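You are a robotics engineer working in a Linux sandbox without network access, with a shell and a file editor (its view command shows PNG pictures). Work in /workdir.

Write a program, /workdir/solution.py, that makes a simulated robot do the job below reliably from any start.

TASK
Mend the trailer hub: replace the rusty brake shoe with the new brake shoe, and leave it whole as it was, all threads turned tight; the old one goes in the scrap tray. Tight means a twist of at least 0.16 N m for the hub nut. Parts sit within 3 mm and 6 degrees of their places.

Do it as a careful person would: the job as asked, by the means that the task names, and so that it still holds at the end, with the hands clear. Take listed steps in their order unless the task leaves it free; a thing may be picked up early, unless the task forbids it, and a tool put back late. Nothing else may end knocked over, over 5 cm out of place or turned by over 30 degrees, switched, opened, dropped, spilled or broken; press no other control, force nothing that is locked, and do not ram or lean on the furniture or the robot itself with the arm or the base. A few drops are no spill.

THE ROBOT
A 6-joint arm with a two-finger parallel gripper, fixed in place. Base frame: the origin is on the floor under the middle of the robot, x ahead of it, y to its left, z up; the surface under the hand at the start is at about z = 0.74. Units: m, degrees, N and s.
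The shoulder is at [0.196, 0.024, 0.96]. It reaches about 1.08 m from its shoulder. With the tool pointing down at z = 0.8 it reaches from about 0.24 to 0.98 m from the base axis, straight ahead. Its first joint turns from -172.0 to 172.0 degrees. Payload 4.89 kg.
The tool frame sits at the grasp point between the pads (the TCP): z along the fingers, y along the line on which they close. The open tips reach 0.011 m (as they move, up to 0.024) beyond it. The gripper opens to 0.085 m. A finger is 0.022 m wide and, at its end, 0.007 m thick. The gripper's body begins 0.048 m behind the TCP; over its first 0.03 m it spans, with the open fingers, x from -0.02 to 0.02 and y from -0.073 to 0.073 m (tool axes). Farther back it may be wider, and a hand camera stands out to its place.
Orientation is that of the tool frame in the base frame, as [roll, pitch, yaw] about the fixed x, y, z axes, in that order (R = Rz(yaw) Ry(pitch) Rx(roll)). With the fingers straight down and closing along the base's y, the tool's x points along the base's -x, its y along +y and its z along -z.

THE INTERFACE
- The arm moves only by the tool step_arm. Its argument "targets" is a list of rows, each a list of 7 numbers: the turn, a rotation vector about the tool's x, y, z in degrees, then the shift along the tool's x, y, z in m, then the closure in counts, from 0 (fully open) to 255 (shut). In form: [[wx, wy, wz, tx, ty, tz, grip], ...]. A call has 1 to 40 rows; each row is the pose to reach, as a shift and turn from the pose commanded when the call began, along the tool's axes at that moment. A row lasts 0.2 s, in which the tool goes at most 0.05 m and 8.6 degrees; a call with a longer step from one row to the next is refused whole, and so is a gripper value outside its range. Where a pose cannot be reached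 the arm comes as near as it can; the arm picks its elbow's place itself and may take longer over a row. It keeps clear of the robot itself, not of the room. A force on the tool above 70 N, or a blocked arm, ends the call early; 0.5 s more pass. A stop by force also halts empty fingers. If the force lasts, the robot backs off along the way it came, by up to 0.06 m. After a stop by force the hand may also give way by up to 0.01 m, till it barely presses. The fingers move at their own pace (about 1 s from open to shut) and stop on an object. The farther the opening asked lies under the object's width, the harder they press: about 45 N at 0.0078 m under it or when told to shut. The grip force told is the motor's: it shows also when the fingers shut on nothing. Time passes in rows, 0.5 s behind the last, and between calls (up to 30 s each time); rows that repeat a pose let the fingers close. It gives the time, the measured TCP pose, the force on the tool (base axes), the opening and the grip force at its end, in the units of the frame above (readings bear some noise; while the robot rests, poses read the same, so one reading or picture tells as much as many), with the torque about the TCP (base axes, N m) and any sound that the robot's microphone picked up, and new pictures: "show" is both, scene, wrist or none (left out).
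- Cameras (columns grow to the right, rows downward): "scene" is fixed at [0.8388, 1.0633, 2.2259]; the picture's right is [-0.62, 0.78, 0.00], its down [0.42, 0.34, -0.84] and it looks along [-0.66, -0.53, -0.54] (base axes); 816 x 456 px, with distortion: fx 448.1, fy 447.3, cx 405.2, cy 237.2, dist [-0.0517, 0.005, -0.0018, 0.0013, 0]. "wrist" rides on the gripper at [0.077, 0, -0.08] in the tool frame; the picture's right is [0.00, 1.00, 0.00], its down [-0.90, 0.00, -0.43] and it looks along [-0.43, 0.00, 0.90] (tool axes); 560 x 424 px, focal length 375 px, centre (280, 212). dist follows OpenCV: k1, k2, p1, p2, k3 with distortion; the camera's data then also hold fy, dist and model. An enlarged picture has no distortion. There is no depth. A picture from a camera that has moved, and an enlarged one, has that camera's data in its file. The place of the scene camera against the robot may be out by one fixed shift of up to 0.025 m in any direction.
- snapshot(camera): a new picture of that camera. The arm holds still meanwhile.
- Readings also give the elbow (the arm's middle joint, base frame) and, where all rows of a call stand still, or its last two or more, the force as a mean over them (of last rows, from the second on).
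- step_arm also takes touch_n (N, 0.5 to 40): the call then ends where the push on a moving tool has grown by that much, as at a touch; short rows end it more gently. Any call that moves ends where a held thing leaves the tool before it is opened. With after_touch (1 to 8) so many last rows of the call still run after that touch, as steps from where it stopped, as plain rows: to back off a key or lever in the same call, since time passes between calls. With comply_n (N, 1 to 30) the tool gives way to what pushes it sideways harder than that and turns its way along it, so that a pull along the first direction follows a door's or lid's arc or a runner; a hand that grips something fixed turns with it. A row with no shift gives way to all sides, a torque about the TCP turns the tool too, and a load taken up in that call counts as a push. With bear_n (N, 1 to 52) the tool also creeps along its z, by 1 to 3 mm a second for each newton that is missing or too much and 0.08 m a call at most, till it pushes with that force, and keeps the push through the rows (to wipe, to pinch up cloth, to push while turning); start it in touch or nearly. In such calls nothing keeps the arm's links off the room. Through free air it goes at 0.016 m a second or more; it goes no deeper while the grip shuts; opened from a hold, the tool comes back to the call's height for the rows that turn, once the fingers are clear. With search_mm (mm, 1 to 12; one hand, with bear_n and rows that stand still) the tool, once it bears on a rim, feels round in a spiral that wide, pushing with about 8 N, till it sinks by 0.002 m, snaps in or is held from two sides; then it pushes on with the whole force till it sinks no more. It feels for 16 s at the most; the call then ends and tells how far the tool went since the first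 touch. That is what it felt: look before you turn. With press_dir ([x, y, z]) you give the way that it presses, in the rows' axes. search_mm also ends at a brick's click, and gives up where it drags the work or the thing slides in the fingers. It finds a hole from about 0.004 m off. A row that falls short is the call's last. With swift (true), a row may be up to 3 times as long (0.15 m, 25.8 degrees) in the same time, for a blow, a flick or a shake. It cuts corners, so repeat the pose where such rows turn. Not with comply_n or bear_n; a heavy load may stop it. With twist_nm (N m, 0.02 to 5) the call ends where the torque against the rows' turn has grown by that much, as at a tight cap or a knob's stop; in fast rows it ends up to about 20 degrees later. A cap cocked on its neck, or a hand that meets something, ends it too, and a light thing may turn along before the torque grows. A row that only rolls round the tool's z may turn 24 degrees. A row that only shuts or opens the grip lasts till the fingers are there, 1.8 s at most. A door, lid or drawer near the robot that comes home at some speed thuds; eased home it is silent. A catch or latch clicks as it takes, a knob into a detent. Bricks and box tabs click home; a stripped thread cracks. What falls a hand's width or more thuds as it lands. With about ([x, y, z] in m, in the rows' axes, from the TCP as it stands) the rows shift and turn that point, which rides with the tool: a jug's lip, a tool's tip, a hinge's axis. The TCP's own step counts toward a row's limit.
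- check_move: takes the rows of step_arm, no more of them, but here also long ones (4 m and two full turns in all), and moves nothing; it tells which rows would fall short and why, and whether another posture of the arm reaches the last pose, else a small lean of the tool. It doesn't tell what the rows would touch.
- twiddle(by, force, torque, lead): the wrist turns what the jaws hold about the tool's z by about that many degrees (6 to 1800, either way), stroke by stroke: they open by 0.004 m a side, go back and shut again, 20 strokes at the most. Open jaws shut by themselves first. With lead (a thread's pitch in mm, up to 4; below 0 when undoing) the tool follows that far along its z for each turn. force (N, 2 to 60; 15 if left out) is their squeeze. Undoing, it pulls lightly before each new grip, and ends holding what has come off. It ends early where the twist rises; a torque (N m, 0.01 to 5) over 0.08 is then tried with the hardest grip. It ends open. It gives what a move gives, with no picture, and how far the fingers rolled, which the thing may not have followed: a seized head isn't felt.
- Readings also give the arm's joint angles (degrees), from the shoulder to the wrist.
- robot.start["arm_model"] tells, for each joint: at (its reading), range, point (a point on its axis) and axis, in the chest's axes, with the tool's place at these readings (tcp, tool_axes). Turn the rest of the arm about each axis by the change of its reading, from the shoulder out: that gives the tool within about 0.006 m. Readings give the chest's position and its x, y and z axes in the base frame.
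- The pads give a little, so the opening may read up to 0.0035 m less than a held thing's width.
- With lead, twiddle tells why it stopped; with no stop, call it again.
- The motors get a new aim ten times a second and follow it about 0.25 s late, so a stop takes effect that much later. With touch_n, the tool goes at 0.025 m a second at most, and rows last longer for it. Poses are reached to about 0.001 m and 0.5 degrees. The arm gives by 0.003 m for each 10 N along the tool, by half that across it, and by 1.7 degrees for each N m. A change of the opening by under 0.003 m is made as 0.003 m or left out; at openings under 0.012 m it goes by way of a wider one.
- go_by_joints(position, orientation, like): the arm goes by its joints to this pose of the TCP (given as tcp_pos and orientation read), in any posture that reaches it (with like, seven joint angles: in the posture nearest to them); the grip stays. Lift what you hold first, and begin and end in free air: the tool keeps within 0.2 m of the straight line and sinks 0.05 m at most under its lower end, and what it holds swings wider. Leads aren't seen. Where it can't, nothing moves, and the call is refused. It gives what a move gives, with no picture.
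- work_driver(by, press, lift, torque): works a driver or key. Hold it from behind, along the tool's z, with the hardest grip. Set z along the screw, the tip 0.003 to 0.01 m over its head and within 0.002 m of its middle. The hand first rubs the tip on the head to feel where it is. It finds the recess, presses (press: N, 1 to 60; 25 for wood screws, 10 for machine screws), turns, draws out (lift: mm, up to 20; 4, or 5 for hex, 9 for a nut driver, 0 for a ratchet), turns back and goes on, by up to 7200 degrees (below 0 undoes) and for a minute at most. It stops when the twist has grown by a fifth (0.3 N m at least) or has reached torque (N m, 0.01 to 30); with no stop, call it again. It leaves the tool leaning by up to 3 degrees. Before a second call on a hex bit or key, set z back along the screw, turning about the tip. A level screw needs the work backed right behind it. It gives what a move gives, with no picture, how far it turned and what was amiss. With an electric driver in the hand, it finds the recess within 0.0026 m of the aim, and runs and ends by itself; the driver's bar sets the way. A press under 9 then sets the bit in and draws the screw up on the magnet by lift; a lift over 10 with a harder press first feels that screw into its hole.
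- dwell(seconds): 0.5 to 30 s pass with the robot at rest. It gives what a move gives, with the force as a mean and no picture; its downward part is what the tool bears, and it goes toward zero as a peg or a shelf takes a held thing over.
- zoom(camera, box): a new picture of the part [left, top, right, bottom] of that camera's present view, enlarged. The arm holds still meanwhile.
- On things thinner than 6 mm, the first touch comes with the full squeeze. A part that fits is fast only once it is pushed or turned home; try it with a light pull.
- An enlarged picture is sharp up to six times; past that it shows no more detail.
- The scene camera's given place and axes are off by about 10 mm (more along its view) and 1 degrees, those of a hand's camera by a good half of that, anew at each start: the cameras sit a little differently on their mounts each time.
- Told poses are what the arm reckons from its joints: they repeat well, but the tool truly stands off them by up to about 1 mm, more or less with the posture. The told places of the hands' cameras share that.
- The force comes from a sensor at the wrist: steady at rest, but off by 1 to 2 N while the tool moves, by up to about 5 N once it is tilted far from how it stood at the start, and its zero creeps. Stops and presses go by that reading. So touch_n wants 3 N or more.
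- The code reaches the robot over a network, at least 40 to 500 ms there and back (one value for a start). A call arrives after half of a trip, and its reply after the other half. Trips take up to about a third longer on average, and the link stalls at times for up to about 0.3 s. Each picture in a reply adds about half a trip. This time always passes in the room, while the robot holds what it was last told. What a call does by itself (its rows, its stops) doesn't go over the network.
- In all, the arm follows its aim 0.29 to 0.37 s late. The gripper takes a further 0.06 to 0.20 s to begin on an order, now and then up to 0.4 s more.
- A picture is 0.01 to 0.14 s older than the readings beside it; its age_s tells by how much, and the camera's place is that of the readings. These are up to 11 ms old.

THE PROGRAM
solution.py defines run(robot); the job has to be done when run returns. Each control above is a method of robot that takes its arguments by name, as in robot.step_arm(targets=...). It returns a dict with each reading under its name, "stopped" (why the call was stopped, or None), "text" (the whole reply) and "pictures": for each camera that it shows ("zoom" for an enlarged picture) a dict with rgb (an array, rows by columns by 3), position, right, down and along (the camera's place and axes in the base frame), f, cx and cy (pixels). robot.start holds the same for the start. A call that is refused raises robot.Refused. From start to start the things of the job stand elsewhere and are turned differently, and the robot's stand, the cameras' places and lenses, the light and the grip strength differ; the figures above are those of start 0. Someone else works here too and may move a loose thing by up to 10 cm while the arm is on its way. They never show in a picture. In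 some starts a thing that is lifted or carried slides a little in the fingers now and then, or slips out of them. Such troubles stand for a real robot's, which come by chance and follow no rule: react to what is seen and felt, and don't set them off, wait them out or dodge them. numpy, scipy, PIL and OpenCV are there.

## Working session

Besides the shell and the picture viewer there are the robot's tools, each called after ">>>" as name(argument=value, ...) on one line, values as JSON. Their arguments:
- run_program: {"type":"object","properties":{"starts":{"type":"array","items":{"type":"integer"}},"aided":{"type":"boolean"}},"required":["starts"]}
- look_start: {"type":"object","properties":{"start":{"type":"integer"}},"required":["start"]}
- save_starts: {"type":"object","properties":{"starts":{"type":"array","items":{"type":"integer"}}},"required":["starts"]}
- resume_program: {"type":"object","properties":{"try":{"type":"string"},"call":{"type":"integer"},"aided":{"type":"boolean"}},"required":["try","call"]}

Start 0 reads:
t: 0.0
tcp_pos: [0.2915, -0.532, 1.1075]
orientation: [180.0, 0.0, 180.0]
force: [0.0, 0.0, 0.0]
wrist_torque: [0.0, 0.0, 0.0]
grip_width: 0.0853
gripper_force: 0.0
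joint angles: [-79.8, 10.0, 0.0, 84.2, 94.2, 90.0, -79.8]
elbow: [0.0799, -0.071, 1.379]
chest position: [-0.0001, 0.0, 0.9599]
chest axes: [[1.0, 0.0, 0.0], [0.0, 1.0, 0.0], [0.0, 0.0, 1.0]]
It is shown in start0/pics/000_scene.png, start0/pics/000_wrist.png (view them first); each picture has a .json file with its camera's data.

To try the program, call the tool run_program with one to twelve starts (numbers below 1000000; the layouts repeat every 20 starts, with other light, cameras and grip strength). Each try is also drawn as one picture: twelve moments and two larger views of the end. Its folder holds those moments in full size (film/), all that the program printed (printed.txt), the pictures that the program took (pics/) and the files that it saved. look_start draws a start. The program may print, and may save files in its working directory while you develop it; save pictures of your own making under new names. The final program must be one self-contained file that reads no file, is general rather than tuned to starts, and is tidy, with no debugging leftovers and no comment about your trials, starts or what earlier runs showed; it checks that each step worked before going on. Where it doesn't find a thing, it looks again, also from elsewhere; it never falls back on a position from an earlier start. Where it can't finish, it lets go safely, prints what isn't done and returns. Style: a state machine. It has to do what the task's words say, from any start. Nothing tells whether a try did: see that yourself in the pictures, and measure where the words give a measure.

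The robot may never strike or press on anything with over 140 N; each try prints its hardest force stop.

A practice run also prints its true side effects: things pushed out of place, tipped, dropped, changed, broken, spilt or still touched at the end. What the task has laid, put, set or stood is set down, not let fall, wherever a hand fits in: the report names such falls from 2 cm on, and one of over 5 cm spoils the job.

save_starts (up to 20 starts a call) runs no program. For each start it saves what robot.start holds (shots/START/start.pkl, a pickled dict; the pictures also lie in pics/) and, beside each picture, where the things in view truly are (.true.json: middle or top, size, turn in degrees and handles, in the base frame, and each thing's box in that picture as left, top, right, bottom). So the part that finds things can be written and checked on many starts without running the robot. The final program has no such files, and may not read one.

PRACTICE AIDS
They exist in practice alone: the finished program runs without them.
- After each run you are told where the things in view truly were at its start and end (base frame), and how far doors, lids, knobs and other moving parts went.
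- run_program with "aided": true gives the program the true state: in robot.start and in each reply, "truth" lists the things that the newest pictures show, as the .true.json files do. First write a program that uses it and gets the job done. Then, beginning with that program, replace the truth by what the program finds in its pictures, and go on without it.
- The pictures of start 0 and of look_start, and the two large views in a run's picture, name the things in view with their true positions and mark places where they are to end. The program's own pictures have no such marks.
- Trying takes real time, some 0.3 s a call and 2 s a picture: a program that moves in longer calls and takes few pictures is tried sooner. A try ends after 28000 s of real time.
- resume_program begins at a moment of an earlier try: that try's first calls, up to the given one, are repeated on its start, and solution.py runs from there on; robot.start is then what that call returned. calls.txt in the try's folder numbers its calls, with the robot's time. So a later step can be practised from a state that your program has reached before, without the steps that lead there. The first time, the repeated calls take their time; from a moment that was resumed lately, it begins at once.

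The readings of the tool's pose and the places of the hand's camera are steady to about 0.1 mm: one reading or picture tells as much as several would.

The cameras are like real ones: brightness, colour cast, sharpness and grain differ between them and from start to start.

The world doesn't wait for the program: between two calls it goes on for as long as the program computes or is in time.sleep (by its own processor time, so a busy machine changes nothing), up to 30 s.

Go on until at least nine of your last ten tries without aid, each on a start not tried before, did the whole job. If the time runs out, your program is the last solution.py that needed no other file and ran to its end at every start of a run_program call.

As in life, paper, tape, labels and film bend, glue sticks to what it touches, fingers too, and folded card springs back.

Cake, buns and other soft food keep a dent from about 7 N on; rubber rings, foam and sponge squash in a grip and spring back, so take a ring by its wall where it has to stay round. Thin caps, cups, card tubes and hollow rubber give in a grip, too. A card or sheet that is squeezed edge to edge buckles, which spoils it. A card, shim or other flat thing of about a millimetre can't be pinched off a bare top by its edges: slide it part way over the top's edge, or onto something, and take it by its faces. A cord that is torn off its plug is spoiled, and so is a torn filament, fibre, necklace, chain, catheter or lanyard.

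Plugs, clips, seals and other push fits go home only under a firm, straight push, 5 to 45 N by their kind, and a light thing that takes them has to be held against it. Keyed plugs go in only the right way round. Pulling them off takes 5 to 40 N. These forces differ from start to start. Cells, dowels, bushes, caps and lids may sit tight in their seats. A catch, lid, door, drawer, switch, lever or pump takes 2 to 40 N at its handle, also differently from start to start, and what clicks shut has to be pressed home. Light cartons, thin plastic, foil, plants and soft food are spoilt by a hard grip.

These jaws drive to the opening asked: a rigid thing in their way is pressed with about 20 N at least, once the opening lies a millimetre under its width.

```bash
cd /workdir; ls -laR . | head -50; cat start0/pics/*.json; nproc; free -g; python3 -c "import cv2, numpy, scipy; print(cv2.__version__, numpy.__version__, scipy.__version__)"
```

```text
.:
total 16
drwxr-xr-x  4 agent agent 4096 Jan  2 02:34 .
drwxr-xr-x 22 root  root  4096 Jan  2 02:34 ..
drwxr-xr-x  2 agent agent 4096 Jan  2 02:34 pics
drwxr-xr-x  3 agent agent 4096 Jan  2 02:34 start0

./pics:
total 8
drwxr-xr-x 2 agent agent 4096 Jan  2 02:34 .
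drwxr-xr-x 4 agent agent 4096 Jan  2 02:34 ..

./start0:
total 12
drwxr-xr-x 3 agent agent 4096 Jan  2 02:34 .
drwxr-xr-x 4 agent agent 4096 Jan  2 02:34 ..
drwxr-xr-x 2 agent agent 4096 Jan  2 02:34 pics

./start0/pics:
total 900
drwxr-xr-x 2 agent agent   4096 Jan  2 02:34 .
drwxr-xr-x 3 agent agent   4096 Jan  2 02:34 ..
-rw-r--r-- 1 agent agent    275 Jan  1  1970 000_scene.json
-rw-r--r-- 1 agent agent 603011 Jan  1  1970 000_scene.png
-rw-r--r-- 1 agent agent    196 Jan  1  1970 000_wrist.json
-rw-r--r-- 1 agent agent 297131 Jan  1  1970 000_wrist.png
{"position": [0.8388, 1.0633, 2.2259], "right": [-0.624, 0.7814, 0.0], "down": [0.4201, 0.3355, -0.8432], "along": [-0.6589, -0.5261, -0.5377], "f": 448.1, "cx": 405.2, "cy": 237.2, "fy": 447.3, "dist": [-0.0517, 0.005, -0.0018, 0.0013, 0], "model": "radial", "age_s": 0.048}{"position": [0.2141, -0.5321, 1.1878], "right": [0.0003, 1.0, 0.0005], "down": [0.9025, -0.0006, 0.4307], "along": [0.4307, 0.0003, -0.9025], "f": 375.3, "cx": 280.0, "cy": 212.0, "age_s": 0.056}2
               total        used        free      shared  buff/cache   available
Mem:               3           0           3           0           0           3
Swap:              0           0           0
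4.12.0 2.3.5 1.16.1
```

View /workdir/start0/pics/000_scene.png

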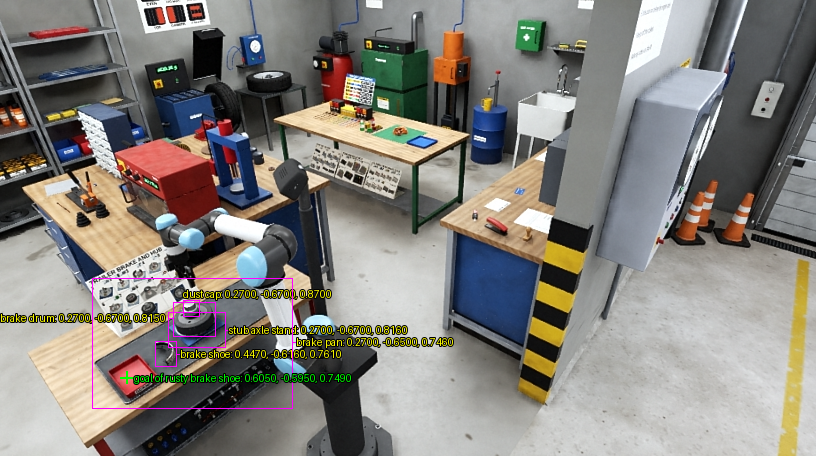

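View /workdir/start0/pics/000_wrist.png

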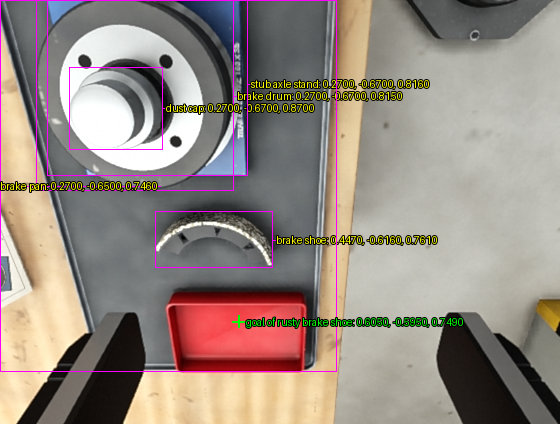

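>>> save_starts(starts=[0,1,2,3,4,5,6,7,8,9,10,11,12,13,14,15,16,17,18,19])

```text
shots/0: start.pkl, pics/000_scene.true.json, pics/000_wrist.true.json
shots/1: start.pkl, pics/000_scene.true.json, pics/000_wrist.true.json
shots/2: start.pkl, pics/000_scene.true.json, pics/000_wrist.true.json
shots/3: start.pkl, pics/000_scene.true.json, pics/000_wrist.true.json
shots/4: start.pkl, pics/000_scene.true.json, pics/000_wrist.true.json
shots/5: start.pkl, pics/000_scene.true.json, pics/000_wrist.true.json
shots/6: start.pkl, pics/000_scene.true.json, pics/000_wrist.true.json
shots/7: start.pkl, pics/000_scene.true.json, pics/000_wrist.true.json
shots/8: start.pkl, pics/000_scene.true.json, pics/000_wrist.true.json
shots/9: start.pkl, pics/000_scene.true.json, pics/000_wrist.true.json
shots/10: start.pkl, pics/000_scene.true.json, pics/000_wrist.true.json
shots/11: start.pkl, pics/000_scene.true.json, pics/000_wrist.true.json
shots/12: start.pkl, pics/000_scene.true.json, pics/000_wrist.true.json
shots/13: start.pkl, pics/000_scene.true.json, pics/000_wrist.true.json
shots/14: start.pkl, pics/000_scene.true.json, pics/000_wrist.true.json
shots/15: start.pkl, pics/000_scene.true.json, pics/000_wrist.true.json
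shots/16: start.pkl, pics/000_scene.true.json, pics/000_wrist.true.json
shots/17: start.pkl, pics/000_scene.true.json, pics/000_wrist.true.json
shots/18: start.pkl, pics/000_scene.true.json, pics/000_wrist.true.json
shots/19: start.pkl, pics/000_scene.true.json, pics/000_wrist.true.json
```

```bash
cd /workdir; ls shots/0 shots/0/pics; cat shots/0/pics/*.true.json; python3 -c "
import pickle
d=pickle.load(open('shots/0/start.pkl','rb'))
for k,v in d.items():
    if k=='pictures':
        for c,p in v.items(): print(c,{a:(b if a!='rgb' else b.shape) for a,b in p.items()})
    else: print(k,v)
"
```

```text
shots/0:
pics
start.pkl

shots/0/pics:
000_scene.json
000_scene.png
000_scene.true.json
000_wrist.json
000_wrist.png
000_wrist.true.json
{"time_s": 0.0, "things": [{"name": "brake shoe", "centre": [0.447, -0.616, 0.761], "size": [0.061, 0.148, 0.033], "yaw": 171.0, "tilt": 0, "foot_top_z": [0.745, 0.778], "box": [155, 341, 176, 366]}, {"name": "brake drum", "centre": [0.27, -0.67, 0.815], "size": [0.172, 0.172, 0.077], "yaw": -180.0, "tilt": 0, "foot_top_z": [0.777, 0.854], "box": [173, 302, 215, 336]}, {"name": "dust cap", "centre": [0.27, -0.67, 0.87], "size": [0.064, 0.064, 0.048], "yaw": -180.0, "tilt": 0, "foot_top_z": [0.846, 0.893], "box": [183, 300, 199, 316]}, {"name": "shoe scrap", "top": [0.605, -0.595, 0.749], "size": [0.124, 0.184], "yaw": 180.0}, {"name": "stub axle stand", "centre": [0.27, -0.67, 0.816], "size": [0.19, 0.19, 0.143], "yaw": 180.0, "tilt": 0, "foot_top_z": [0.745, 0.888], "box": [168, 312, 225, 347]}, {"name": "brake pan", "centre": [0.27, -0.65, 0.746], "size": [0.84, 0.34, 0.013], "yaw": 180.0, "tilt": 0, "foot_top_z": [0.74, 0.753], "box": [92, 278, 292, 408]}]}{"time_s": 0.0, "things": [{"name": "brake shoe", "centre": [0.447, -0.616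, 0.761], "size": [0.061, 0.148, 0.033], "yaw": 171.0, "tilt": 0, "foot_top_z": [0.745, 0.778], "box": [155, 211, 272, 267]}, {"name": "brake drum", "centre": [0.27, -0.67, 0.815], "size": [0.172, 0.172, 0.077], "yaw": -180.0, "tilt": 0, "foot_top_z": [0.777, 0.854], "box": [36, 0, 233, 190]}, {"name": "dust cap", "centre": [0.27, -0.67, 0.87], "size": [0.064, 0.064, 0.048], "yaw": -180.0, "tilt": 0, "foot_top_z": [0.846, 0.893], "box": [69, 67, 162, 149]}, {"name": "shoe scrap", "top": [0.605, -0.595, 0.749], "size": [0.124, 0.184], "yaw": 180.0}, {"name": "stub axle stand", "centre": [0.27, -0.67, 0.816], "size": [0.19, 0.19, 0.143], "yaw": 180.0, "tilt": 0, "foot_top_z": [0.745, 0.888], "box": [47, 0, 247, 175]}, {"name": "brake pan", "centre": [0.27, -0.65, 0.746], "size": [0.84, 0.34, 0.013], "yaw": 180.0, "tilt": 0, "foot_top_z": [0.74, 0.753], "box": [0, 0, 336, 371]}]}stopped None
text t: 0.0
tcp_pos: [0.2915, -0.532, 1.1075]
orientation: [180.0, 0.0, 180.0]
force: [0.0, 0.0, 0.0]
wrist_torque: [0.0, 0.0, 0.0]
grip_width: 0.0853
gripper_force: 0.0
joint angles: [-79.8, 10.0, 0.0, 84.2, 94.2, 90.0, -79.8]
elbow: [0.0799, -0.071, 1.379]
chest position: [-0.0001, 0.0, 0.9599]
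chest axes: [[1.0, 0.0, 0.0], [0.0, 1.0, 0.0], [0.0, 0.0, 1.0]]
t 0.0
tcp_pos [0.2915, -0.532, 1.1075]
orientation [180.0, 0.0, 180.0]
force [0.0, 0.0, 0.0]
wrist_torque [0.0, 0.0, 0.0]
grip_width 0.0853
gripper_force 0.0
joint angles [-79.8, 10.0, 0.0, 84.2, 94.2, 90.0, -79.8]
elbow [0.0799, -0.071, 1.379]
chest position [-0.0001, 0.0, 0.9599]
chest axes [[1.0, 0.0, 0.0], [0.0, 1.0, 0.0], [0.0, 0.0, 1.0]]
scene {'position': array([0.8388, 1.0633, 2.2259]), 'right': array([-0.624 ,  0.7814,  0.    ]), 'down': array([ 0.4201,  0.3355, -0.8432]), 'along': array([-0.6589, -0.5261, -0.5377]), 'f': 448.1, 'cx': 405.2, 'cy': 237.2, 'fy': 447.3, 'dist': array([-0.0517,  0.005 , -0.0018,  0.0013,  0.    ]), 'model': 'radial', 'age_s': 0.048, 'rgb': (456, 816, 3)}
wrist {'position': array([ 0.2141, -0.5321,  1.1878]), 'right': array([3.e-04, 1.e+00, 5.e-04]), 'down': array([ 9.025e-01, -6.000e-04,  4.307e-01]), 'along': array([ 4.307e-01,  3.000e-04, -9.025e-01]), 'f': 375.3, 'cx': 280.0, 'cy': 212.0, 'age_s': 0.056, 'rgb': (424, 560, 3)}
arm_model {'at': [-79.84, 9.99, 0.0, 84.24, 94.23, 90.01, -79.84], 'range': [[-170.0, 170.0], [-95.0, 112.0], [0.0, 0.0], [2.0, 164.0], [-66.0, 273.0], [-170.0, 170.0], [-175.0, 175.0]], 'point': [[0.06, 0.0, 0.0], [0.1958, 0.0243, 0.0], [0.1958, 0.0243, 0.0], [0.0799, -0.0713, 0.4186], [0.1488, -0.4561, 0.3896], [0.2739, -0.4337, 0.3896], [0.2915, -0.5322, 0.2896]], 'axis': [[0.0, 0.0, 1.0], [0.9843, 0.1764, 0.0], [0.0, 0.0, 0.0], [0.9843, 0.1764, 0.0], [-0.9843, -0.1764, 0.0], [-0.1764, 0.9843, 0.0002], [-0.0001, 0.0001, -1.0]], 'slides': [False, False, False, False, False, False, False], 'tcp': [0.2915, -0.5321, 0.1475], 'tool_axes': [[-1.0, 0.0, 0.0001], [0.0, 1.0, 0.0001], [-0.0001, 0.0001, -1.0]]}
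```

```bash
cd /workdir; cat > sheet.py <<'E'
import pickle,sys,cv2,numpy as np,json
ims=[]
for s in range(20):
    d=pickle.load(open(f'shots/{s}/start.pkl','rb'))
    im=d['pictures']['wrist']['rgb'][:,:,::-1].copy()
    cv2.putText(im,str(s),(10,40),0,1.2,(0,255,0),2)
    ims.append(cv2.resize(im,(392,297),interpolation=cv2.INTER_AREA))
    print(s,d['tcp_pos'],d['orientation'],d['joint angles'] if 'joint angles' in d else '',d['chest position'] if 'chest position' in d else '')
    seen={}
    for c in ('scene','wrist'):
        t=json.load(open(f'shots/{s}/pics/000_{c}.true.json'))
        for o in (t if isinstance(t,list) else t.get('things',t)):
            seen[o['name']]=o
    for n,o in seen.items(): print('    ',{k:v for k,v in o.items() if k!='box'})
cv2.imwrite('sheet.png',np.vstack([np.hstack(ims[i*5:i*5+5]) for i in range(4)]))
E
python3 sheet.py
```

```text
0 [0.2915, -0.532, 1.1075] [180.0, 0.0, 180.0] [-79.8, 10.0, 0.0, 84.2, 94.2, 90.0, -79.8] [-0.0001, 0.0, 0.9599]
     {'name': 'brake shoe', 'centre': [0.447, -0.616, 0.761], 'size': [0.061, 0.148, 0.033], 'yaw': 171.0, 'tilt': 0, 'foot_top_z': [0.745, 0.778]}
     {'name': 'brake drum', 'centre': [0.27, -0.67, 0.815], 'size': [0.172, 0.172, 0.077], 'yaw': -180.0, 'tilt': 0, 'foot_top_z': [0.777, 0.854]}
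     {'name': 'dust cap', 'centre': [0.27, -0.67, 0.87], 'size': [0.064, 0.064, 0.048], 'yaw': -180.0, 'tilt': 0, 'foot_top_z': [0.846, 0.893]}
     {'name': 'shoe scrap', 'top': [0.605, -0.595, 0.749], 'size': [0.124, 0.184], 'yaw': 180.0}
     {'name': 'stub axle stand', 'centre': [0.27, -0.67, 0.816], 'size': [0.19, 0.19, 0.143], 'yaw': 180.0, 'tilt': 0, 'foot_top_z': [0.745, 0.888]}
     {'name': 'brake pan', 'centre': [0.27, -0.65, 0.746], 'size': [0.84, 0.34, 0.013], 'yaw': 180.0, 'tilt': 0, 'foot_top_z': [0.74, 0.753]}
1 [0.5198, -0.166, 1.1136] [-180.0, 0.0, 180.0] [-35.8, -2.8, 0.0, 97.1, 94.3, 90.0, -35.8] [0.0001, -0.0001, 0.96]
     {'name': 'brake shoe', 'centre': [0.726, -0.084, 0.761], 'size': [0.061, 0.148, 0.033], 'yaw': -101.0, 'tilt': 0, 'foot_top_z': [0.745, 0.778]}
     {'name': 'brake drum', 'centre': [0.665, -0.283, 0.815], 'size': [0.172, 0.172, 0.077], 'yaw': -135.0, 'tilt': 0, 'foot_top_z': [0.777, 0.854]}
     {'name': 'dust cap', 'centre': [0.665, -0.283, 0.87], 'size': [0.064, 0.064, 0.048], 'yaw': -135.0, 'tilt': 0, 'foot_top_z': [0.846, 0.893]}
     {'name': 'shoe scrap', 'top': [0.849, 0.007, 0.749], 'size': [0.124, 0.184], 'yaw': -135.0}
     {'name': 'stub axle stand', 'centre': [0.665, -0.283, 0.816], 'size': [0.19, 0.19, 0.143], 'yaw': -135.0, 'tilt': 0, 'foot_top_z': [0.745, 0.888]}
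     {'name': 'brake pan', 'centre': [0.651, -0.268, 0.746], 'size': [0.84, 0.34, 0.013], 'yaw': -135.0, 'tilt': 0, 'foot_top_z': [0.74, 0.753]}
2 [0.4998, 0.1387, 1.1315] [180.0, 0.1, -180.0] [0.6, -6.9, 0.0, 98.1, 91.3, 90.0, 0.6] [-0.0001, 0.0, 0.96]
     {'name': 'brake shoe', 'centre': [0.792, -0.002, 0.761], 'size': [0.061, 0.148, 0.033], 'yaw': 33.0, 'tilt': 0, 'foot_top_z': [0.745, 0.778]}
     {'name': 'brake drum', 'centre': [0.735, -0.212, 0.815], 'size': [0.172, 0.172, 0.077], 'yaw': -135.0, 'tilt': 0, 'foot_top_z': [0.777, 0.854]}
     {'name': 'dust cap', 'centre': [0.735, -0.212, 0.87], 'size': [0.064, 0.064, 0.048], 'yaw': -135.0, 'tilt': 0, 'foot_top_z': [0.846, 0.893]}
     {'name': 'shoe scrap', 'top': [0.919, 0.078, 0.749], 'size': [0.124, 0.184], 'yaw': -135.0}
3 [0.3956, -0.5071, 1.1072] [-180.0, 0.0, -180.0] [-69.3, 13.9, 0.0, 79.5, 93.4, 90.0, -69.3] [-0.0001, -0.0001, 0.9599]
     {'name': 'brake shoe', 'centre': [0.794, -0.168, 0.761], 'size': [0.061, 0.148, 0.033], 'yaw': -135.0, 'tilt': 0, 'foot_top_z': [0.745, 0.778]}
     {'name': 'brake drum', 'centre': [0.736, -0.353, 0.815], 'size': [0.172, 0.172, 0.077], 'yaw': -135.0, 'tilt': 0, 'foot_top_z': [0.777, 0.854]}
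     {'name': 'dust cap', 'centre': [0.736, -0.353, 0.87], 'size': [0.064, 0.064, 0.048], 'yaw': -135.0, 'tilt': 0, 'foot_top_z': [0.846, 0.893]}
     {'name': 'shoe scrap', 'top': [0.919, -0.063, 0.749], 'size': [0.124, 0.184], 'yaw': -135.0}
4 [0.5601, -0.0255, 1.0756] [180.0, 0.0, -180.0] [-18.4, -0.5, 0.0, 100.4, 99.9, 90.0, -18.4] [0.0, 0.0002, 0.9601]
     {'name': 'brake shoe', 'centre': [0.758, -0.062, 0.761], 'size': [0.061, 0.148, 0.033], 'yaw': -135.0, 'tilt': 0, 'foot_top_z': [0.745, 0.778]}
     {'name': 'brake drum', 'centre': [0.7, -0.247, 0.815], 'size': [0.172, 0.172, 0.077], 'yaw': -135.0, 'tilt': 0, 'foot_top_z': [0.777, 0.854]}
     {'name': 'dust cap', 'centre': [0.7, -0.247, 0.87], 'size': [0.064, 0.064, 0.048], 'yaw': -135.0, 'tilt': 0, 'foot_top_z': [0.846, 0.893]}
     {'name': 'shoe scrap', 'top': [0.884, 0.042, 0.749], 'size': [0.124, 0.184], 'yaw': -135.0}
     {'name': 'stub axle stand', 'centre': [0.7, -0.247, 0.816], 'size': [0.19, 0.19, 0.143], 'yaw': -135.0, 'tilt': 0, 'foot_top_z': [0.745, 0.888]}
     {'name': 'brake pan', 'centre': [0.686, -0.233, 0.746], 'size': [0.84, 0.34, 0.013], 'yaw': -135.0, 'tilt': 0, 'foot_top_z': [0.74, 0.753]}
5 [0.44, -0.4141, 1.0741] [-180.0, 0.0, -180.0] [-61.3, 8.0, 0.0, 91.5, 99.6, 90.0, -61.3] [0.0002, 0.0001, 0.9599]
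     {'name': 'brake shoe', 'centre': [0.714, -0.126, 0.761], 'size': [0.061, 0.148, 0.033], 'yaw': 20.0, 'tilt': 0, 'foot_top_z': [0.745, 0.778]}
     {'name': 'brake drum', 'centre': [0.594, -0.283, 0.815], 'size': [0.172, 0.172, 0.077], 'yaw': -135.0, 'tilt': 0, 'foot_top_z': [0.777, 0.854]}
     {'name': 'dust cap', 'centre': [0.594, -0.283, 0.87], 'size': [0.064, 0.064, 0.048], 'yaw': -135.0, 'tilt': 0, 'foot_top_z': [0.846, 0.893]}
     {'name': 'shoe scrap', 'top': [0.778, 0.007, 0.749], 'size': [0.124, 0.184], 'yaw': -135.0}
     {'name': 'stub axle stand', 'centre': [0.594, -0.283, 0.816], 'size': [0.19, 0.19, 0.143], 'yaw': -135.0, 'tilt': 0, 'foot_top_z': [0.745, 0.888]}
     {'name': 'brake pan', 'centre': [0.58, -0.268, 0.746], 'size': [0.84, 0.34, 0.013], 'yaw': -135.0, 'tilt': 0, 'foot_top_z': [0.74, 0.753]}
     {'name': 'brake leaflet', 'centre': [0.775, -0.519, 0.873], 'size': [0.42, 0.193, 0.265], 'yaw': -128.0, 'tilt': 0, 'foot_top_z': [0.74, 1.005]}
6 [0.5859, -0.1011, 1.1269] [180.0, 0.0, -180.0] [-25.4, 3.6, 0.0, 88.7, 92.3, 90.0, -25.4] [0.0002, -0.0001, 0.9601]
     {'name': 'brake shoe', 'centre': [0.793, -0.026, 0.761], 'size': [0.061, 0.148, 0.033], 'yaw': -135.0, 'tilt': 0, 'foot_top_z': [0.745, 0.778]}
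     {'name': 'brake drum', 'centre': [0.735, -0.212, 0.815], 'size': [0.172, 0.172, 0.077], 'yaw': -135.0, 'tilt': 0, 'foot_top_z': [0.777, 0.854]}
     {'name': 'dust cap', 'centre': [0.735, -0.212, 0.87], 'size': [0.064, 0.064, 0.048], 'yaw': -135.0, 'tilt': 0, 'foot_top_z': [0.846, 0.893]}
     {'name': 'shoe scrap', 'top': [0.919, 0.078, 0.749], 'size': [0.124, 0.184], 'yaw': -135.0}
     {'name': 'stub axle stand', 'centre': [0.735, -0.212, 0.816], 'size': [0.19, 0.19, 0.143], 'yaw': -135.0, 'tilt': 0, 'foot_top_z': [0.745, 0.888]}
     {'name': 'brake pan', 'centre': [0.721, -0.198, 0.746], 'size': [0.84, 0.34, 0.013], 'yaw': -135.0, 'tilt': 0, 'foot_top_z': [0.74, 0.753]}
7 [0.2261, -0.4189, 1.0906] [179.9, 0.2, -180.0] [-85.8, -7.9, 0.0, 104.9, 96.9, 89.8, -85.7] [0.0001, 0.0, 0.9599]
     {'name': 'brake shoe', 'centre': [0.782, -0.187, 0.761], 'size': [0.061, 0.148, 0.033], 'yaw': -157.0, 'tilt': 0, 'foot_top_z': [0.745, 0.778]}
     {'name': 'brake drum', 'centre': [0.665, -0.353, 0.815], 'size': [0.172, 0.172, 0.077], 'yaw': -135.0, 'tilt': 0, 'foot_top_z': [0.777, 0.854]}
     {'name': 'dust cap', 'centre': [0.665, -0.353, 0.87], 'size': [0.064, 0.064, 0.048], 'yaw': -135.0, 'tilt': 0, 'foot_top_z': [0.846, 0.893]}
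     {'name': 'shoe scrap', 'top': [0.849, -0.063, 0.749], 'size': [0.124, 0.184], 'yaw': -135.0}
8 [0.4297, 0.1206, 1.1779] [-180.0, 0.0, 180.0] [-2.1, -16.9, 0.0, 99.1, 82.2, 90.0, -2.1] [0.0, -0.0003, 0.96]
     {'name': 'brake shoe', 'centre': [0.881, -0.068, 0.761], 'size': [0.061, 0.148, 0.033], 'yaw': -121.0, 'tilt': 0, 'foot_top_z': [0.745, 0.778]}
     {'name': 'brake drum', 'centre': [0.806, -0.283, 0.815], 'size': [0.172, 0.172, 0.077], 'yaw': -135.0, 'tilt': 0, 'foot_top_z': [0.777, 0.854]}
     {'name': 'dust cap', 'centre': [0.806, -0.283, 0.87], 'size': [0.064, 0.064, 0.048], 'yaw': -135.0, 'tilt': 0, 'foot_top_z': [0.846, 0.893]}
     {'name': 'shoe scrap', 'top': [0.99, 0.007, 0.749], 'size': [0.124, 0.184], 'yaw': -135.0}
9 [0.4314, -0.3191, 1.1089] [-180.0, 0.0, -180.0] [-56.6, -2.7, 0.0, 97.6, 95.0, 90.0, -56.6] [0.0001, -0.0, 0.9598]
     {'name': 'brake shoe', 'centre': [0.793, -0.097, 0.761], 'size': [0.061, 0.148, 0.033], 'yaw': -135.0, 'tilt': 0, 'foot_top_z': [0.745, 0.778]}
     {'name': 'brake drum', 'centre': [0.736, -0.283, 0.815], 'size': [0.172, 0.172, 0.077], 'yaw': -135.0, 'tilt': 0, 'foot_top_z': [0.777, 0.854]}
     {'name': 'dust cap', 'centre': [0.736, -0.283, 0.87], 'size': [0.064, 0.064, 0.048], 'yaw': -135.0, 'tilt': 0, 'foot_top_z': [0.846, 0.893]}
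     {'name': 'shoe scrap', 'top': [0.919, 0.007, 0.749], 'size': [0.124, 0.184], 'yaw': -135.0}
10 [0.559, -0.1952, 1.1476] [180.0, -0.1, -179.9] [-35.9, 3.7, 0.0, 85.5, 89.1, 90.0, -35.9] [0.0001, -0.0001, 0.96]
     {'name': 'brake shoe', 'centre': [0.829, -0.133, 0.761], 'size': [0.061, 0.148, 0.033], 'yaw': -135.0, 'tilt': 0, 'foot_top_z': [0.745, 0.778]}
     {'name': 'brake drum', 'centre': [0.771, -0.318, 0.815], 'size': [0.172, 0.172, 0.077], 'yaw': -135.0, 'tilt': 0, 'foot_top_z': [0.777, 0.854]}
     {'name': 'dust cap', 'centre': [0.771, -0.318, 0.87], 'size': [0.064, 0.064, 0.048], 'yaw': -135.0, 'tilt': 0, 'foot_top_z': [0.846, 0.893]}
     {'name': 'shoe scrap', 'top': [0.955, -0.028, 0.749], 'size': [0.124, 0.184], 'yaw': -135.0}
11 [0.4864, -0.2785, 1.1649] [-180.0, -0.1, 179.9] [-48.4, 0.0, 0.0, 86.8, 86.7, 90.1, -48.3] [0.0, -0.0002, 0.9599]
     {'name': 'brake shoe', 'centre': [0.442, -0.53, 0.761], 'size': [0.061, 0.148, 0.033], 'yaw': 180.0, 'tilt': 0, 'foot_top_z': [0.745, 0.778]}
     {'name': 'brake drum', 'centre': [0.27, -0.62, 0.815], 'size': [0.172, 0.172, 0.077], 'yaw': 180.0, 'tilt': 0, 'foot_top_z': [0.777, 0.854]}
     {'name': 'dust cap', 'centre': [0.27, -0.62, 0.87], 'size': [0.064, 0.064, 0.048], 'yaw': 180.0, 'tilt': 0, 'foot_top_z': [0.846, 0.893]}
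     {'name': 'shoe scrap', 'top': [0.605, -0.545, 0.749], 'size': [0.124, 0.184], 'yaw': 180.0}
12 [0.3437, -0.3235, 1.1498] [180.0, 0.0, -179.9] [-66.9, -11.2, 0.0, 99.0, 87.8, 90.0, -67.0] [-0.0001, -0.0, 0.9601]
     {'name': 'brake shoe', 'centre': [0.723, -0.097, 0.761], 'size': [0.061, 0.148, 0.033], 'yaw': -135.0, 'tilt': 0, 'foot_top_z': [0.745, 0.778]}
     {'name': 'brake drum', 'centre': [0.665, -0.283, 0.815], 'size': [0.172, 0.172, 0.077], 'yaw': -135.0, 'tilt': 0, 'foot_top_z': [0.777, 0.854]}
     {'name': 'dust cap', 'centre': [0.665, -0.283, 0.87], 'size': [0.064, 0.064, 0.048], 'yaw': -135.0, 'tilt': 0, 'foot_top_z': [0.846, 0.893]}
     {'name': 'shoe scrap', 'top': [0.849, 0.007, 0.749], 'size': [0.124, 0.184], 'yaw': -135.0}
13 [0.5262, -0.1722, 1.1021] [180.0, 0.0, -179.9] [-35.9, -1.5, 0.0, 97.5, 96.0, 90.0, -36.0] [0.0, -0.0001, 0.9601]
     {'name': 'brake shoe', 'centre': [0.794, -0.239, 0.761], 'size': [0.061, 0.148, 0.033], 'yaw': -135.0, 'tilt': 0, 'foot_top_z': [0.745, 0.778]}
     {'name': 'brake drum', 'centre': [0.736, -0.424, 0.815], 'size': [0.172, 0.172, 0.077], 'yaw': -135.0, 'tilt': 0, 'foot_top_z': [0.777, 0.854]}
     {'name': 'dust cap', 'centre': [0.736, -0.424, 0.87], 'size': [0.064, 0.064, 0.048], 'yaw': -135.0, 'tilt': 0, 'foot_top_z': [0.846, 0.893]}
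     {'name': 'shoe scrap', 'top': [0.919, -0.134, 0.749], 'size': [0.124, 0.184], 'yaw': -135.0}
14 [0.5153, 0.0546, 1.1151] [180.0, 0.0, -179.9] [-10.2, -7.1, 0.0, 100.7, 93.5, 90.0, -10.3] [-0.0, -0.0001, 0.96]
     {'name': 'brake shoe', 'centre': [0.796, -0.277, 0.761], 'size': [0.061, 0.148, 0.033], 'yaw': -135.0, 'tilt': 0, 'foot_top_z': [0.745, 0.778]}
     {'name': 'brake drum', 'centre': [0.665, -0.424, 0.815], 'size': [0.172, 0.172, 0.077], 'yaw': -135.0, 'tilt': 0, 'foot_top_z': [0.777, 0.854]}
     {'name': 'dust cap', 'centre': [0.665, -0.424, 0.87], 'size': [0.064, 0.064, 0.048], 'yaw': -135.0, 'tilt': 0, 'foot_top_z': [0.846, 0.893]}
     {'name': 'shoe scrap', 'top': [0.849, -0.134, 0.749], 'size': [0.124, 0.184], 'yaw': -135.0}
15 [0.4826, -0.1182, 1.0778] [180.0, 0.0, -179.9] [-33.4, -9.4, 0.0, 108.1, 98.7, 90.0, -33.5] [0.0, 0.0, 0.96]
     {'name': 'brake shoe', 'centre': [0.864, -0.168, 0.761], 'size': [0.061, 0.148, 0.033], 'yaw': -135.0, 'tilt': 0, 'foot_top_z': [0.745, 0.778]}
     {'name': 'brake drum', 'centre': [0.806, -0.353, 0.815], 'size': [0.172, 0.172, 0.077], 'yaw': -135.0, 'tilt': 0, 'foot_top_z': [0.777, 0.854]}
     {'name': 'dust cap', 'centre': [0.806, -0.353, 0.87], 'size': [0.064, 0.064, 0.048], 'yaw': -135.0, 'tilt': 0, 'foot_top_z': [0.846, 0.893]}
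     {'name': 'shoe scrap', 'top': [0.99, -0.063, 0.749], 'size': [0.124, 0.184], 'yaw': -135.0}
16 [0.5544, -0.1096, 1.1277] [-180.0, 0.1, 180.0] [-27.8, -0.5, 0.0, 92.7, 92.3, 90.0, -27.8] [-0.0, -0.0, 0.96]
     {'name': 'brake shoe', 'centre': [0.618, 0.339, 0.761], 'size': [0.061, 0.148, 0.033], 'yaw': -82.0, 'tilt': 0, 'foot_top_z': [0.745, 0.778]}
     {'name': 'brake drum', 'centre': [0.62, 0.17, 0.815], 'size': [0.172, 0.172, 0.077], 'yaw': -90.0, 'tilt': 0, 'foot_top_z': [0.777, 0.854]}
     {'name': 'dust cap', 'centre': [0.62, 0.17, 0.87], 'size': [0.064, 0.064, 0.048], 'yaw': -90.0, 'tilt': 0, 'foot_top_z': [0.846, 0.893]}
     {'name': 'shoe scrap', 'top': [0.545, 0.505, 0.749], 'size': [0.124, 0.184], 'yaw': -90.0}
17 [0.1073, -0.422, 1.0872] [-179.9, 0.0, 180.0] [-102.0, -11.7, 0.0, 108.6, 97.0, 90.0, -102.1] [-0.0, 0.0001, 0.9601]
     {'name': 'brake shoe', 'centre': [0.413, -0.703, 0.761], 'size': [0.061, 0.148, 0.033], 'yaw': 13.0, 'tilt': 0, 'foot_top_z': [0.745, 0.778]}
     {'name': 'brake drum', 'centre': [0.22, -0.77, 0.815], 'size': [0.172, 0.172, 0.077], 'yaw': -180.0, 'tilt': 0, 'foot_top_z': [0.777, 0.854]}
     {'name': 'dust cap', 'centre': [0.22, -0.77, 0.87], 'size': [0.064, 0.064, 0.048], 'yaw': -180.0, 'tilt': 0, 'foot_top_z': [0.846, 0.893]}
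     {'name': 'shoe scrap', 'top': [0.555, -0.695, 0.749], 'size': [0.124, 0.184], 'yaw': 180.0}
18 [0.4593, 0.1588, 1.155] [180.0, 0.0, 180.0] [3.5, -11.3, 0.0, 98.3, 87.0, 90.0, 3.5] [0.0001, 0.0002, 0.9599]
     {'name': 'brake shoe', 'centre': [0.838, -0.197, 0.761], 'size': [0.061, 0.148, 0.033], 'yaw': -92.0, 'tilt': 0, 'foot_top_z': [0.745, 0.778]}
     {'name': 'brake drum', 'centre': [0.735, -0.354, 0.815], 'size': [0.172, 0.172, 0.077], 'yaw': -135.0, 'tilt': 0, 'foot_top_z': [0.777, 0.854]}
     {'name': 'dust cap', 'centre': [0.735, -0.354, 0.87], 'size': [0.064, 0.064, 0.048], 'yaw': -135.0, 'tilt': 0, 'foot_top_z': [0.846, 0.893]}
     {'name': 'shoe scrap', 'top': [0.919, -0.064, 0.749], 'size': [0.124, 0.184], 'yaw': -135.0}
19 [0.2777, -0.387, 1.0977] [-180.0, 0.0, -179.9] [-78.2, -9.0, 0.0, 104.9, 95.9, 90.0, -78.3] [0.0, -0.0001, 0.96]
     {'name': 'brake shoe', 'centre': [0.793, -0.168, 0.761], 'size': [0.061, 0.148, 0.033], 'yaw': -135.0, 'tilt': 0, 'foot_top_z': [0.745, 0.778]}
     {'name': 'brake drum', 'centre': [0.735, -0.354, 0.815], 'size': [0.172, 0.172, 0.077], 'yaw': -135.0, 'tilt': 0, 'foot_top_z': [0.777, 0.854]}
     {'name': 'dust cap', 'centre': [0.735, -0.354, 0.87], 'size': [0.064, 0.064, 0.048], 'yaw': -135.0, 'tilt': 0, 'foot_top_z': [0.846, 0.893]}
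     {'name': 'shoe scrap', 'top': [0.919, -0.064, 0.749], 'size': [0.124, 0.184], 'yaw': -135.0}
```

View /workdir/sheet.png

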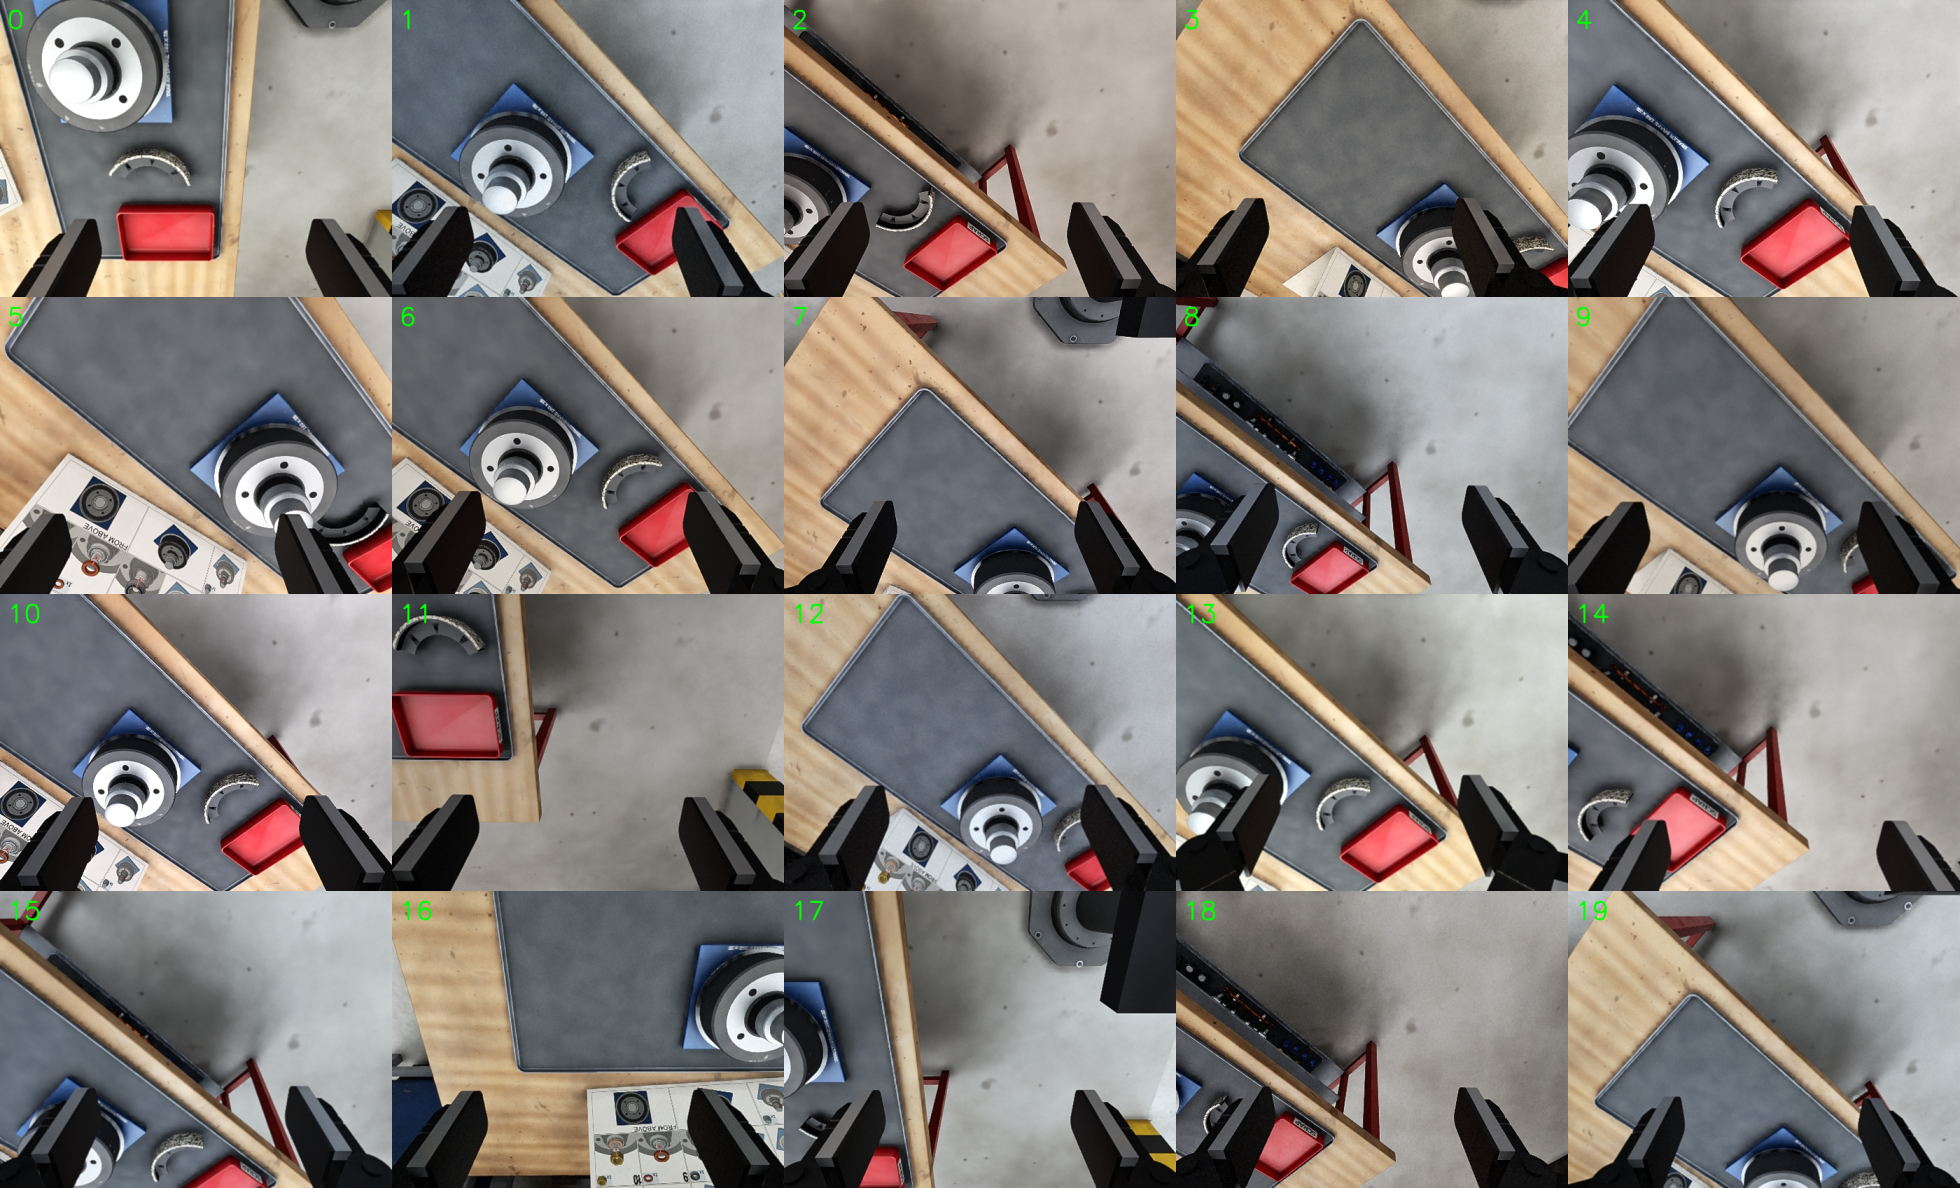

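```bash
cd /workdir; cat > sheet2.py <<'E'
import pickle,sys,cv2,numpy as np,json
ims=[]
for s in range(20):
    d=pickle.load(open(f'shots/{s}/start.pkl','rb'))
    p=d['pictures']['scene']
    print(s,p['position'],p['along'],p['f'],p['rgb'].shape,p.get('dist'),p.get('model'), d['pictures']['wrist']['f'],d['pictures']['wrist']['rgb'].shape, d['pictures']['wrist']['position']-d['tcp_pos'])
    im=p['rgb'][:,:,::-1].copy()
    cv2.putText(im,str(s),(10,40),0,1.2,(0,255,0),2)
    ims.append(cv2.resize(im,(490,274),interpolation=cv2.INTER_AREA))
cv2.imwrite('sheet2.png',np.vstack([np.hstack(ims[i*4:i*4+4]) for i in range(5)]))
E
python3 sheet2.py
```

```text
0 [0.8388 1.0633 2.2259] [-0.6589 -0.5261 -0.5377] 448.1 (456, 816, 3) [-0.0517  0.005  -0.0018  0.0013  0.    ] radial 375.3 (424, 560, 3) [-7.74e-02 -1.00e-04  8.03e-02]
1 [-0.1244  1.4619  1.9572] [-0.0839 -0.9025 -0.4224] 441.3 (456, 816, 3) [-0.0517  0.005  -0.0018  0.0013  0.    ] radial 375.3 (424, 560, 3) [-0.0774  0.      0.0798]
2 [0.9165 1.1426 1.6776] [-0.4454 -0.8018 -0.3984] 407.0 (456, 816, 3) [-0.0517  0.005  -0.0018  0.0013  0.    ] radial 375.3 (424, 560, 3) [-7.74e-02 -1.00e-04  8.00e-02]
3 [1.1022 1.1093 2.193 ] [-0.4792 -0.7046 -0.5233] 420.4 (456, 816, 3) [-0.0517  0.005  -0.0018  0.0013  0.    ] radial 375.3 (424, 560, 3) [-0.0773 -0.0003  0.08  ]
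4 [0.8448 1.0364 1.9592] [-0.4145 -0.7435 -0.5247] 367.0 (456, 816, 3) [-0.0517  0.005  -0.0018  0.0013  0.    ] radial 375.3 (424, 560, 3) [-0.0775  0.0003  0.0803]
5 [-0.5555  1.3824  2.2129] [ 0.0082 -0.861  -0.5085] 437.8 (456, 816, 3) [-0.0517  0.005  -0.0018  0.0013  0.    ] radial 375.3 (424, 560, 3) [-7.75e-02 -1.00e-04  7.99e-02]
6 [0.5054 1.1371 2.3131] [-0.2886 -0.7219 -0.629 ] 379.2 (456, 816, 3) [-0.0517  0.005  -0.0018  0.0013  0.    ] radial 375.3 (424, 560, 3) [-0.0775 -0.0001  0.0801]
7 [-0.2044  1.4849  1.6907] [-0.0368 -0.9574 -0.2864] 431.9 (456, 816, 3) [-0.0517  0.005  -0.0018  0.0013  0.    ] radial 375.3 (424, 560, 3) [-0.0773 -0.0003  0.0798]
8 [0.8981 1.1121 1.81  ] [-0.3965 -0.8025 -0.4458] 402.2 (456, 816, 3) [-0.0517  0.005  -0.0018  0.0013  0.    ] radial 375.3 (424, 560, 3) [-0.0774  0.      0.08  ]
9 [0.1248 1.5191 1.6091] [-0.1173 -0.9562 -0.2684] 440.6 (456, 816, 3) [-0.0517  0.005  -0.0018  0.0013  0.    ] radial 375.3 (424, 560, 3) [-0.0774  0.      0.0798]
10 [-0.0135  1.501   1.7118] [-0.0658 -0.9496 -0.3065] 434.5 (456, 816, 3) [-0.0517  0.005  -0.0018  0.0013  0.    ] radial 375.3 (424, 560, 3) [-0.0773 -0.0002  0.0802]
11 [0.867 1.24  2.019] [-0.6742 -0.5924 -0.441 ] 441.6 (456, 816, 3) [-0.0517  0.005  -0.0018  0.0013  0.    ] radial 375.3 (424, 560, 3) [-0.0773  0.0003  0.0801]
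12 [0.2519 1.1537 2.3215] [-0.2322 -0.7517 -0.6172] 403.2 (456, 816, 3) [-0.0517  0.005  -0.0018  0.0013  0.    ] radial 375.3 (424, 560, 3) [-0.0773  0.      0.0801]
13 [-0.2894  1.374   1.8815] [-0.0101 -0.9303 -0.3665] 439.0 (456, 816, 3) [-0.0517  0.005  -0.0018  0.0013  0.    ] radial 375.3 (424, 560, 3) [-0.0783 -0.0001  0.0795]
14 [-0.5085  1.689   2.0595] [ 0.0227 -0.9274 -0.3733] 506.0 (456, 816, 3) [-0.0517  0.005  -0.0018  0.0013  0.    ] radial 375.3 (424, 560, 3) [-0.0775 -0.0001  0.0801]
15 [-0.0061  1.4596  1.757 ] [-0.0599 -0.9426 -0.3285] 434.1 (456, 816, 3) [-0.0517  0.005  -0.0018  0.0013  0.    ] radial 375.3 (424, 560, 3) [-0.0773  0.0001  0.08  ]
16 [-0.1794  1.064   2.2037] [ 0.1693 -0.7598 -0.6277] 337.7 (456, 816, 3) [-0.0517  0.005  -0.0018  0.0013  0.    ] radial 375.3 (424, 560, 3) [-0.0774  0.0002  0.0795]
17 [0.8931 1.1957 1.5781] [-0.6991 -0.6785 -0.2258] 429.2 (456, 816, 3) [-0.0517  0.005  -0.0018  0.0013  0.    ] radial 375.3 (424, 560, 3) [-0.0774  0.0002  0.08  ]
18 [-0.1439  1.4717  1.7496] [-0.039  -0.948  -0.3159] 433.3 (456, 816, 3) [-0.0517  0.005  -0.0018  0.0013  0.    ] radial 375.3 (424, 560, 3) [-0.0774  0.0001  0.0802]
19 [0.8301 0.944  2.0035] [-0.4204 -0.727  -0.5429] 360.8 (456, 816, 3) [-0.0517  0.005  -0.0018  0.0013  0.    ] radial 375.3 (424, 560, 3) [-7.75e-02 -1.00e-04  7.98e-02]
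```

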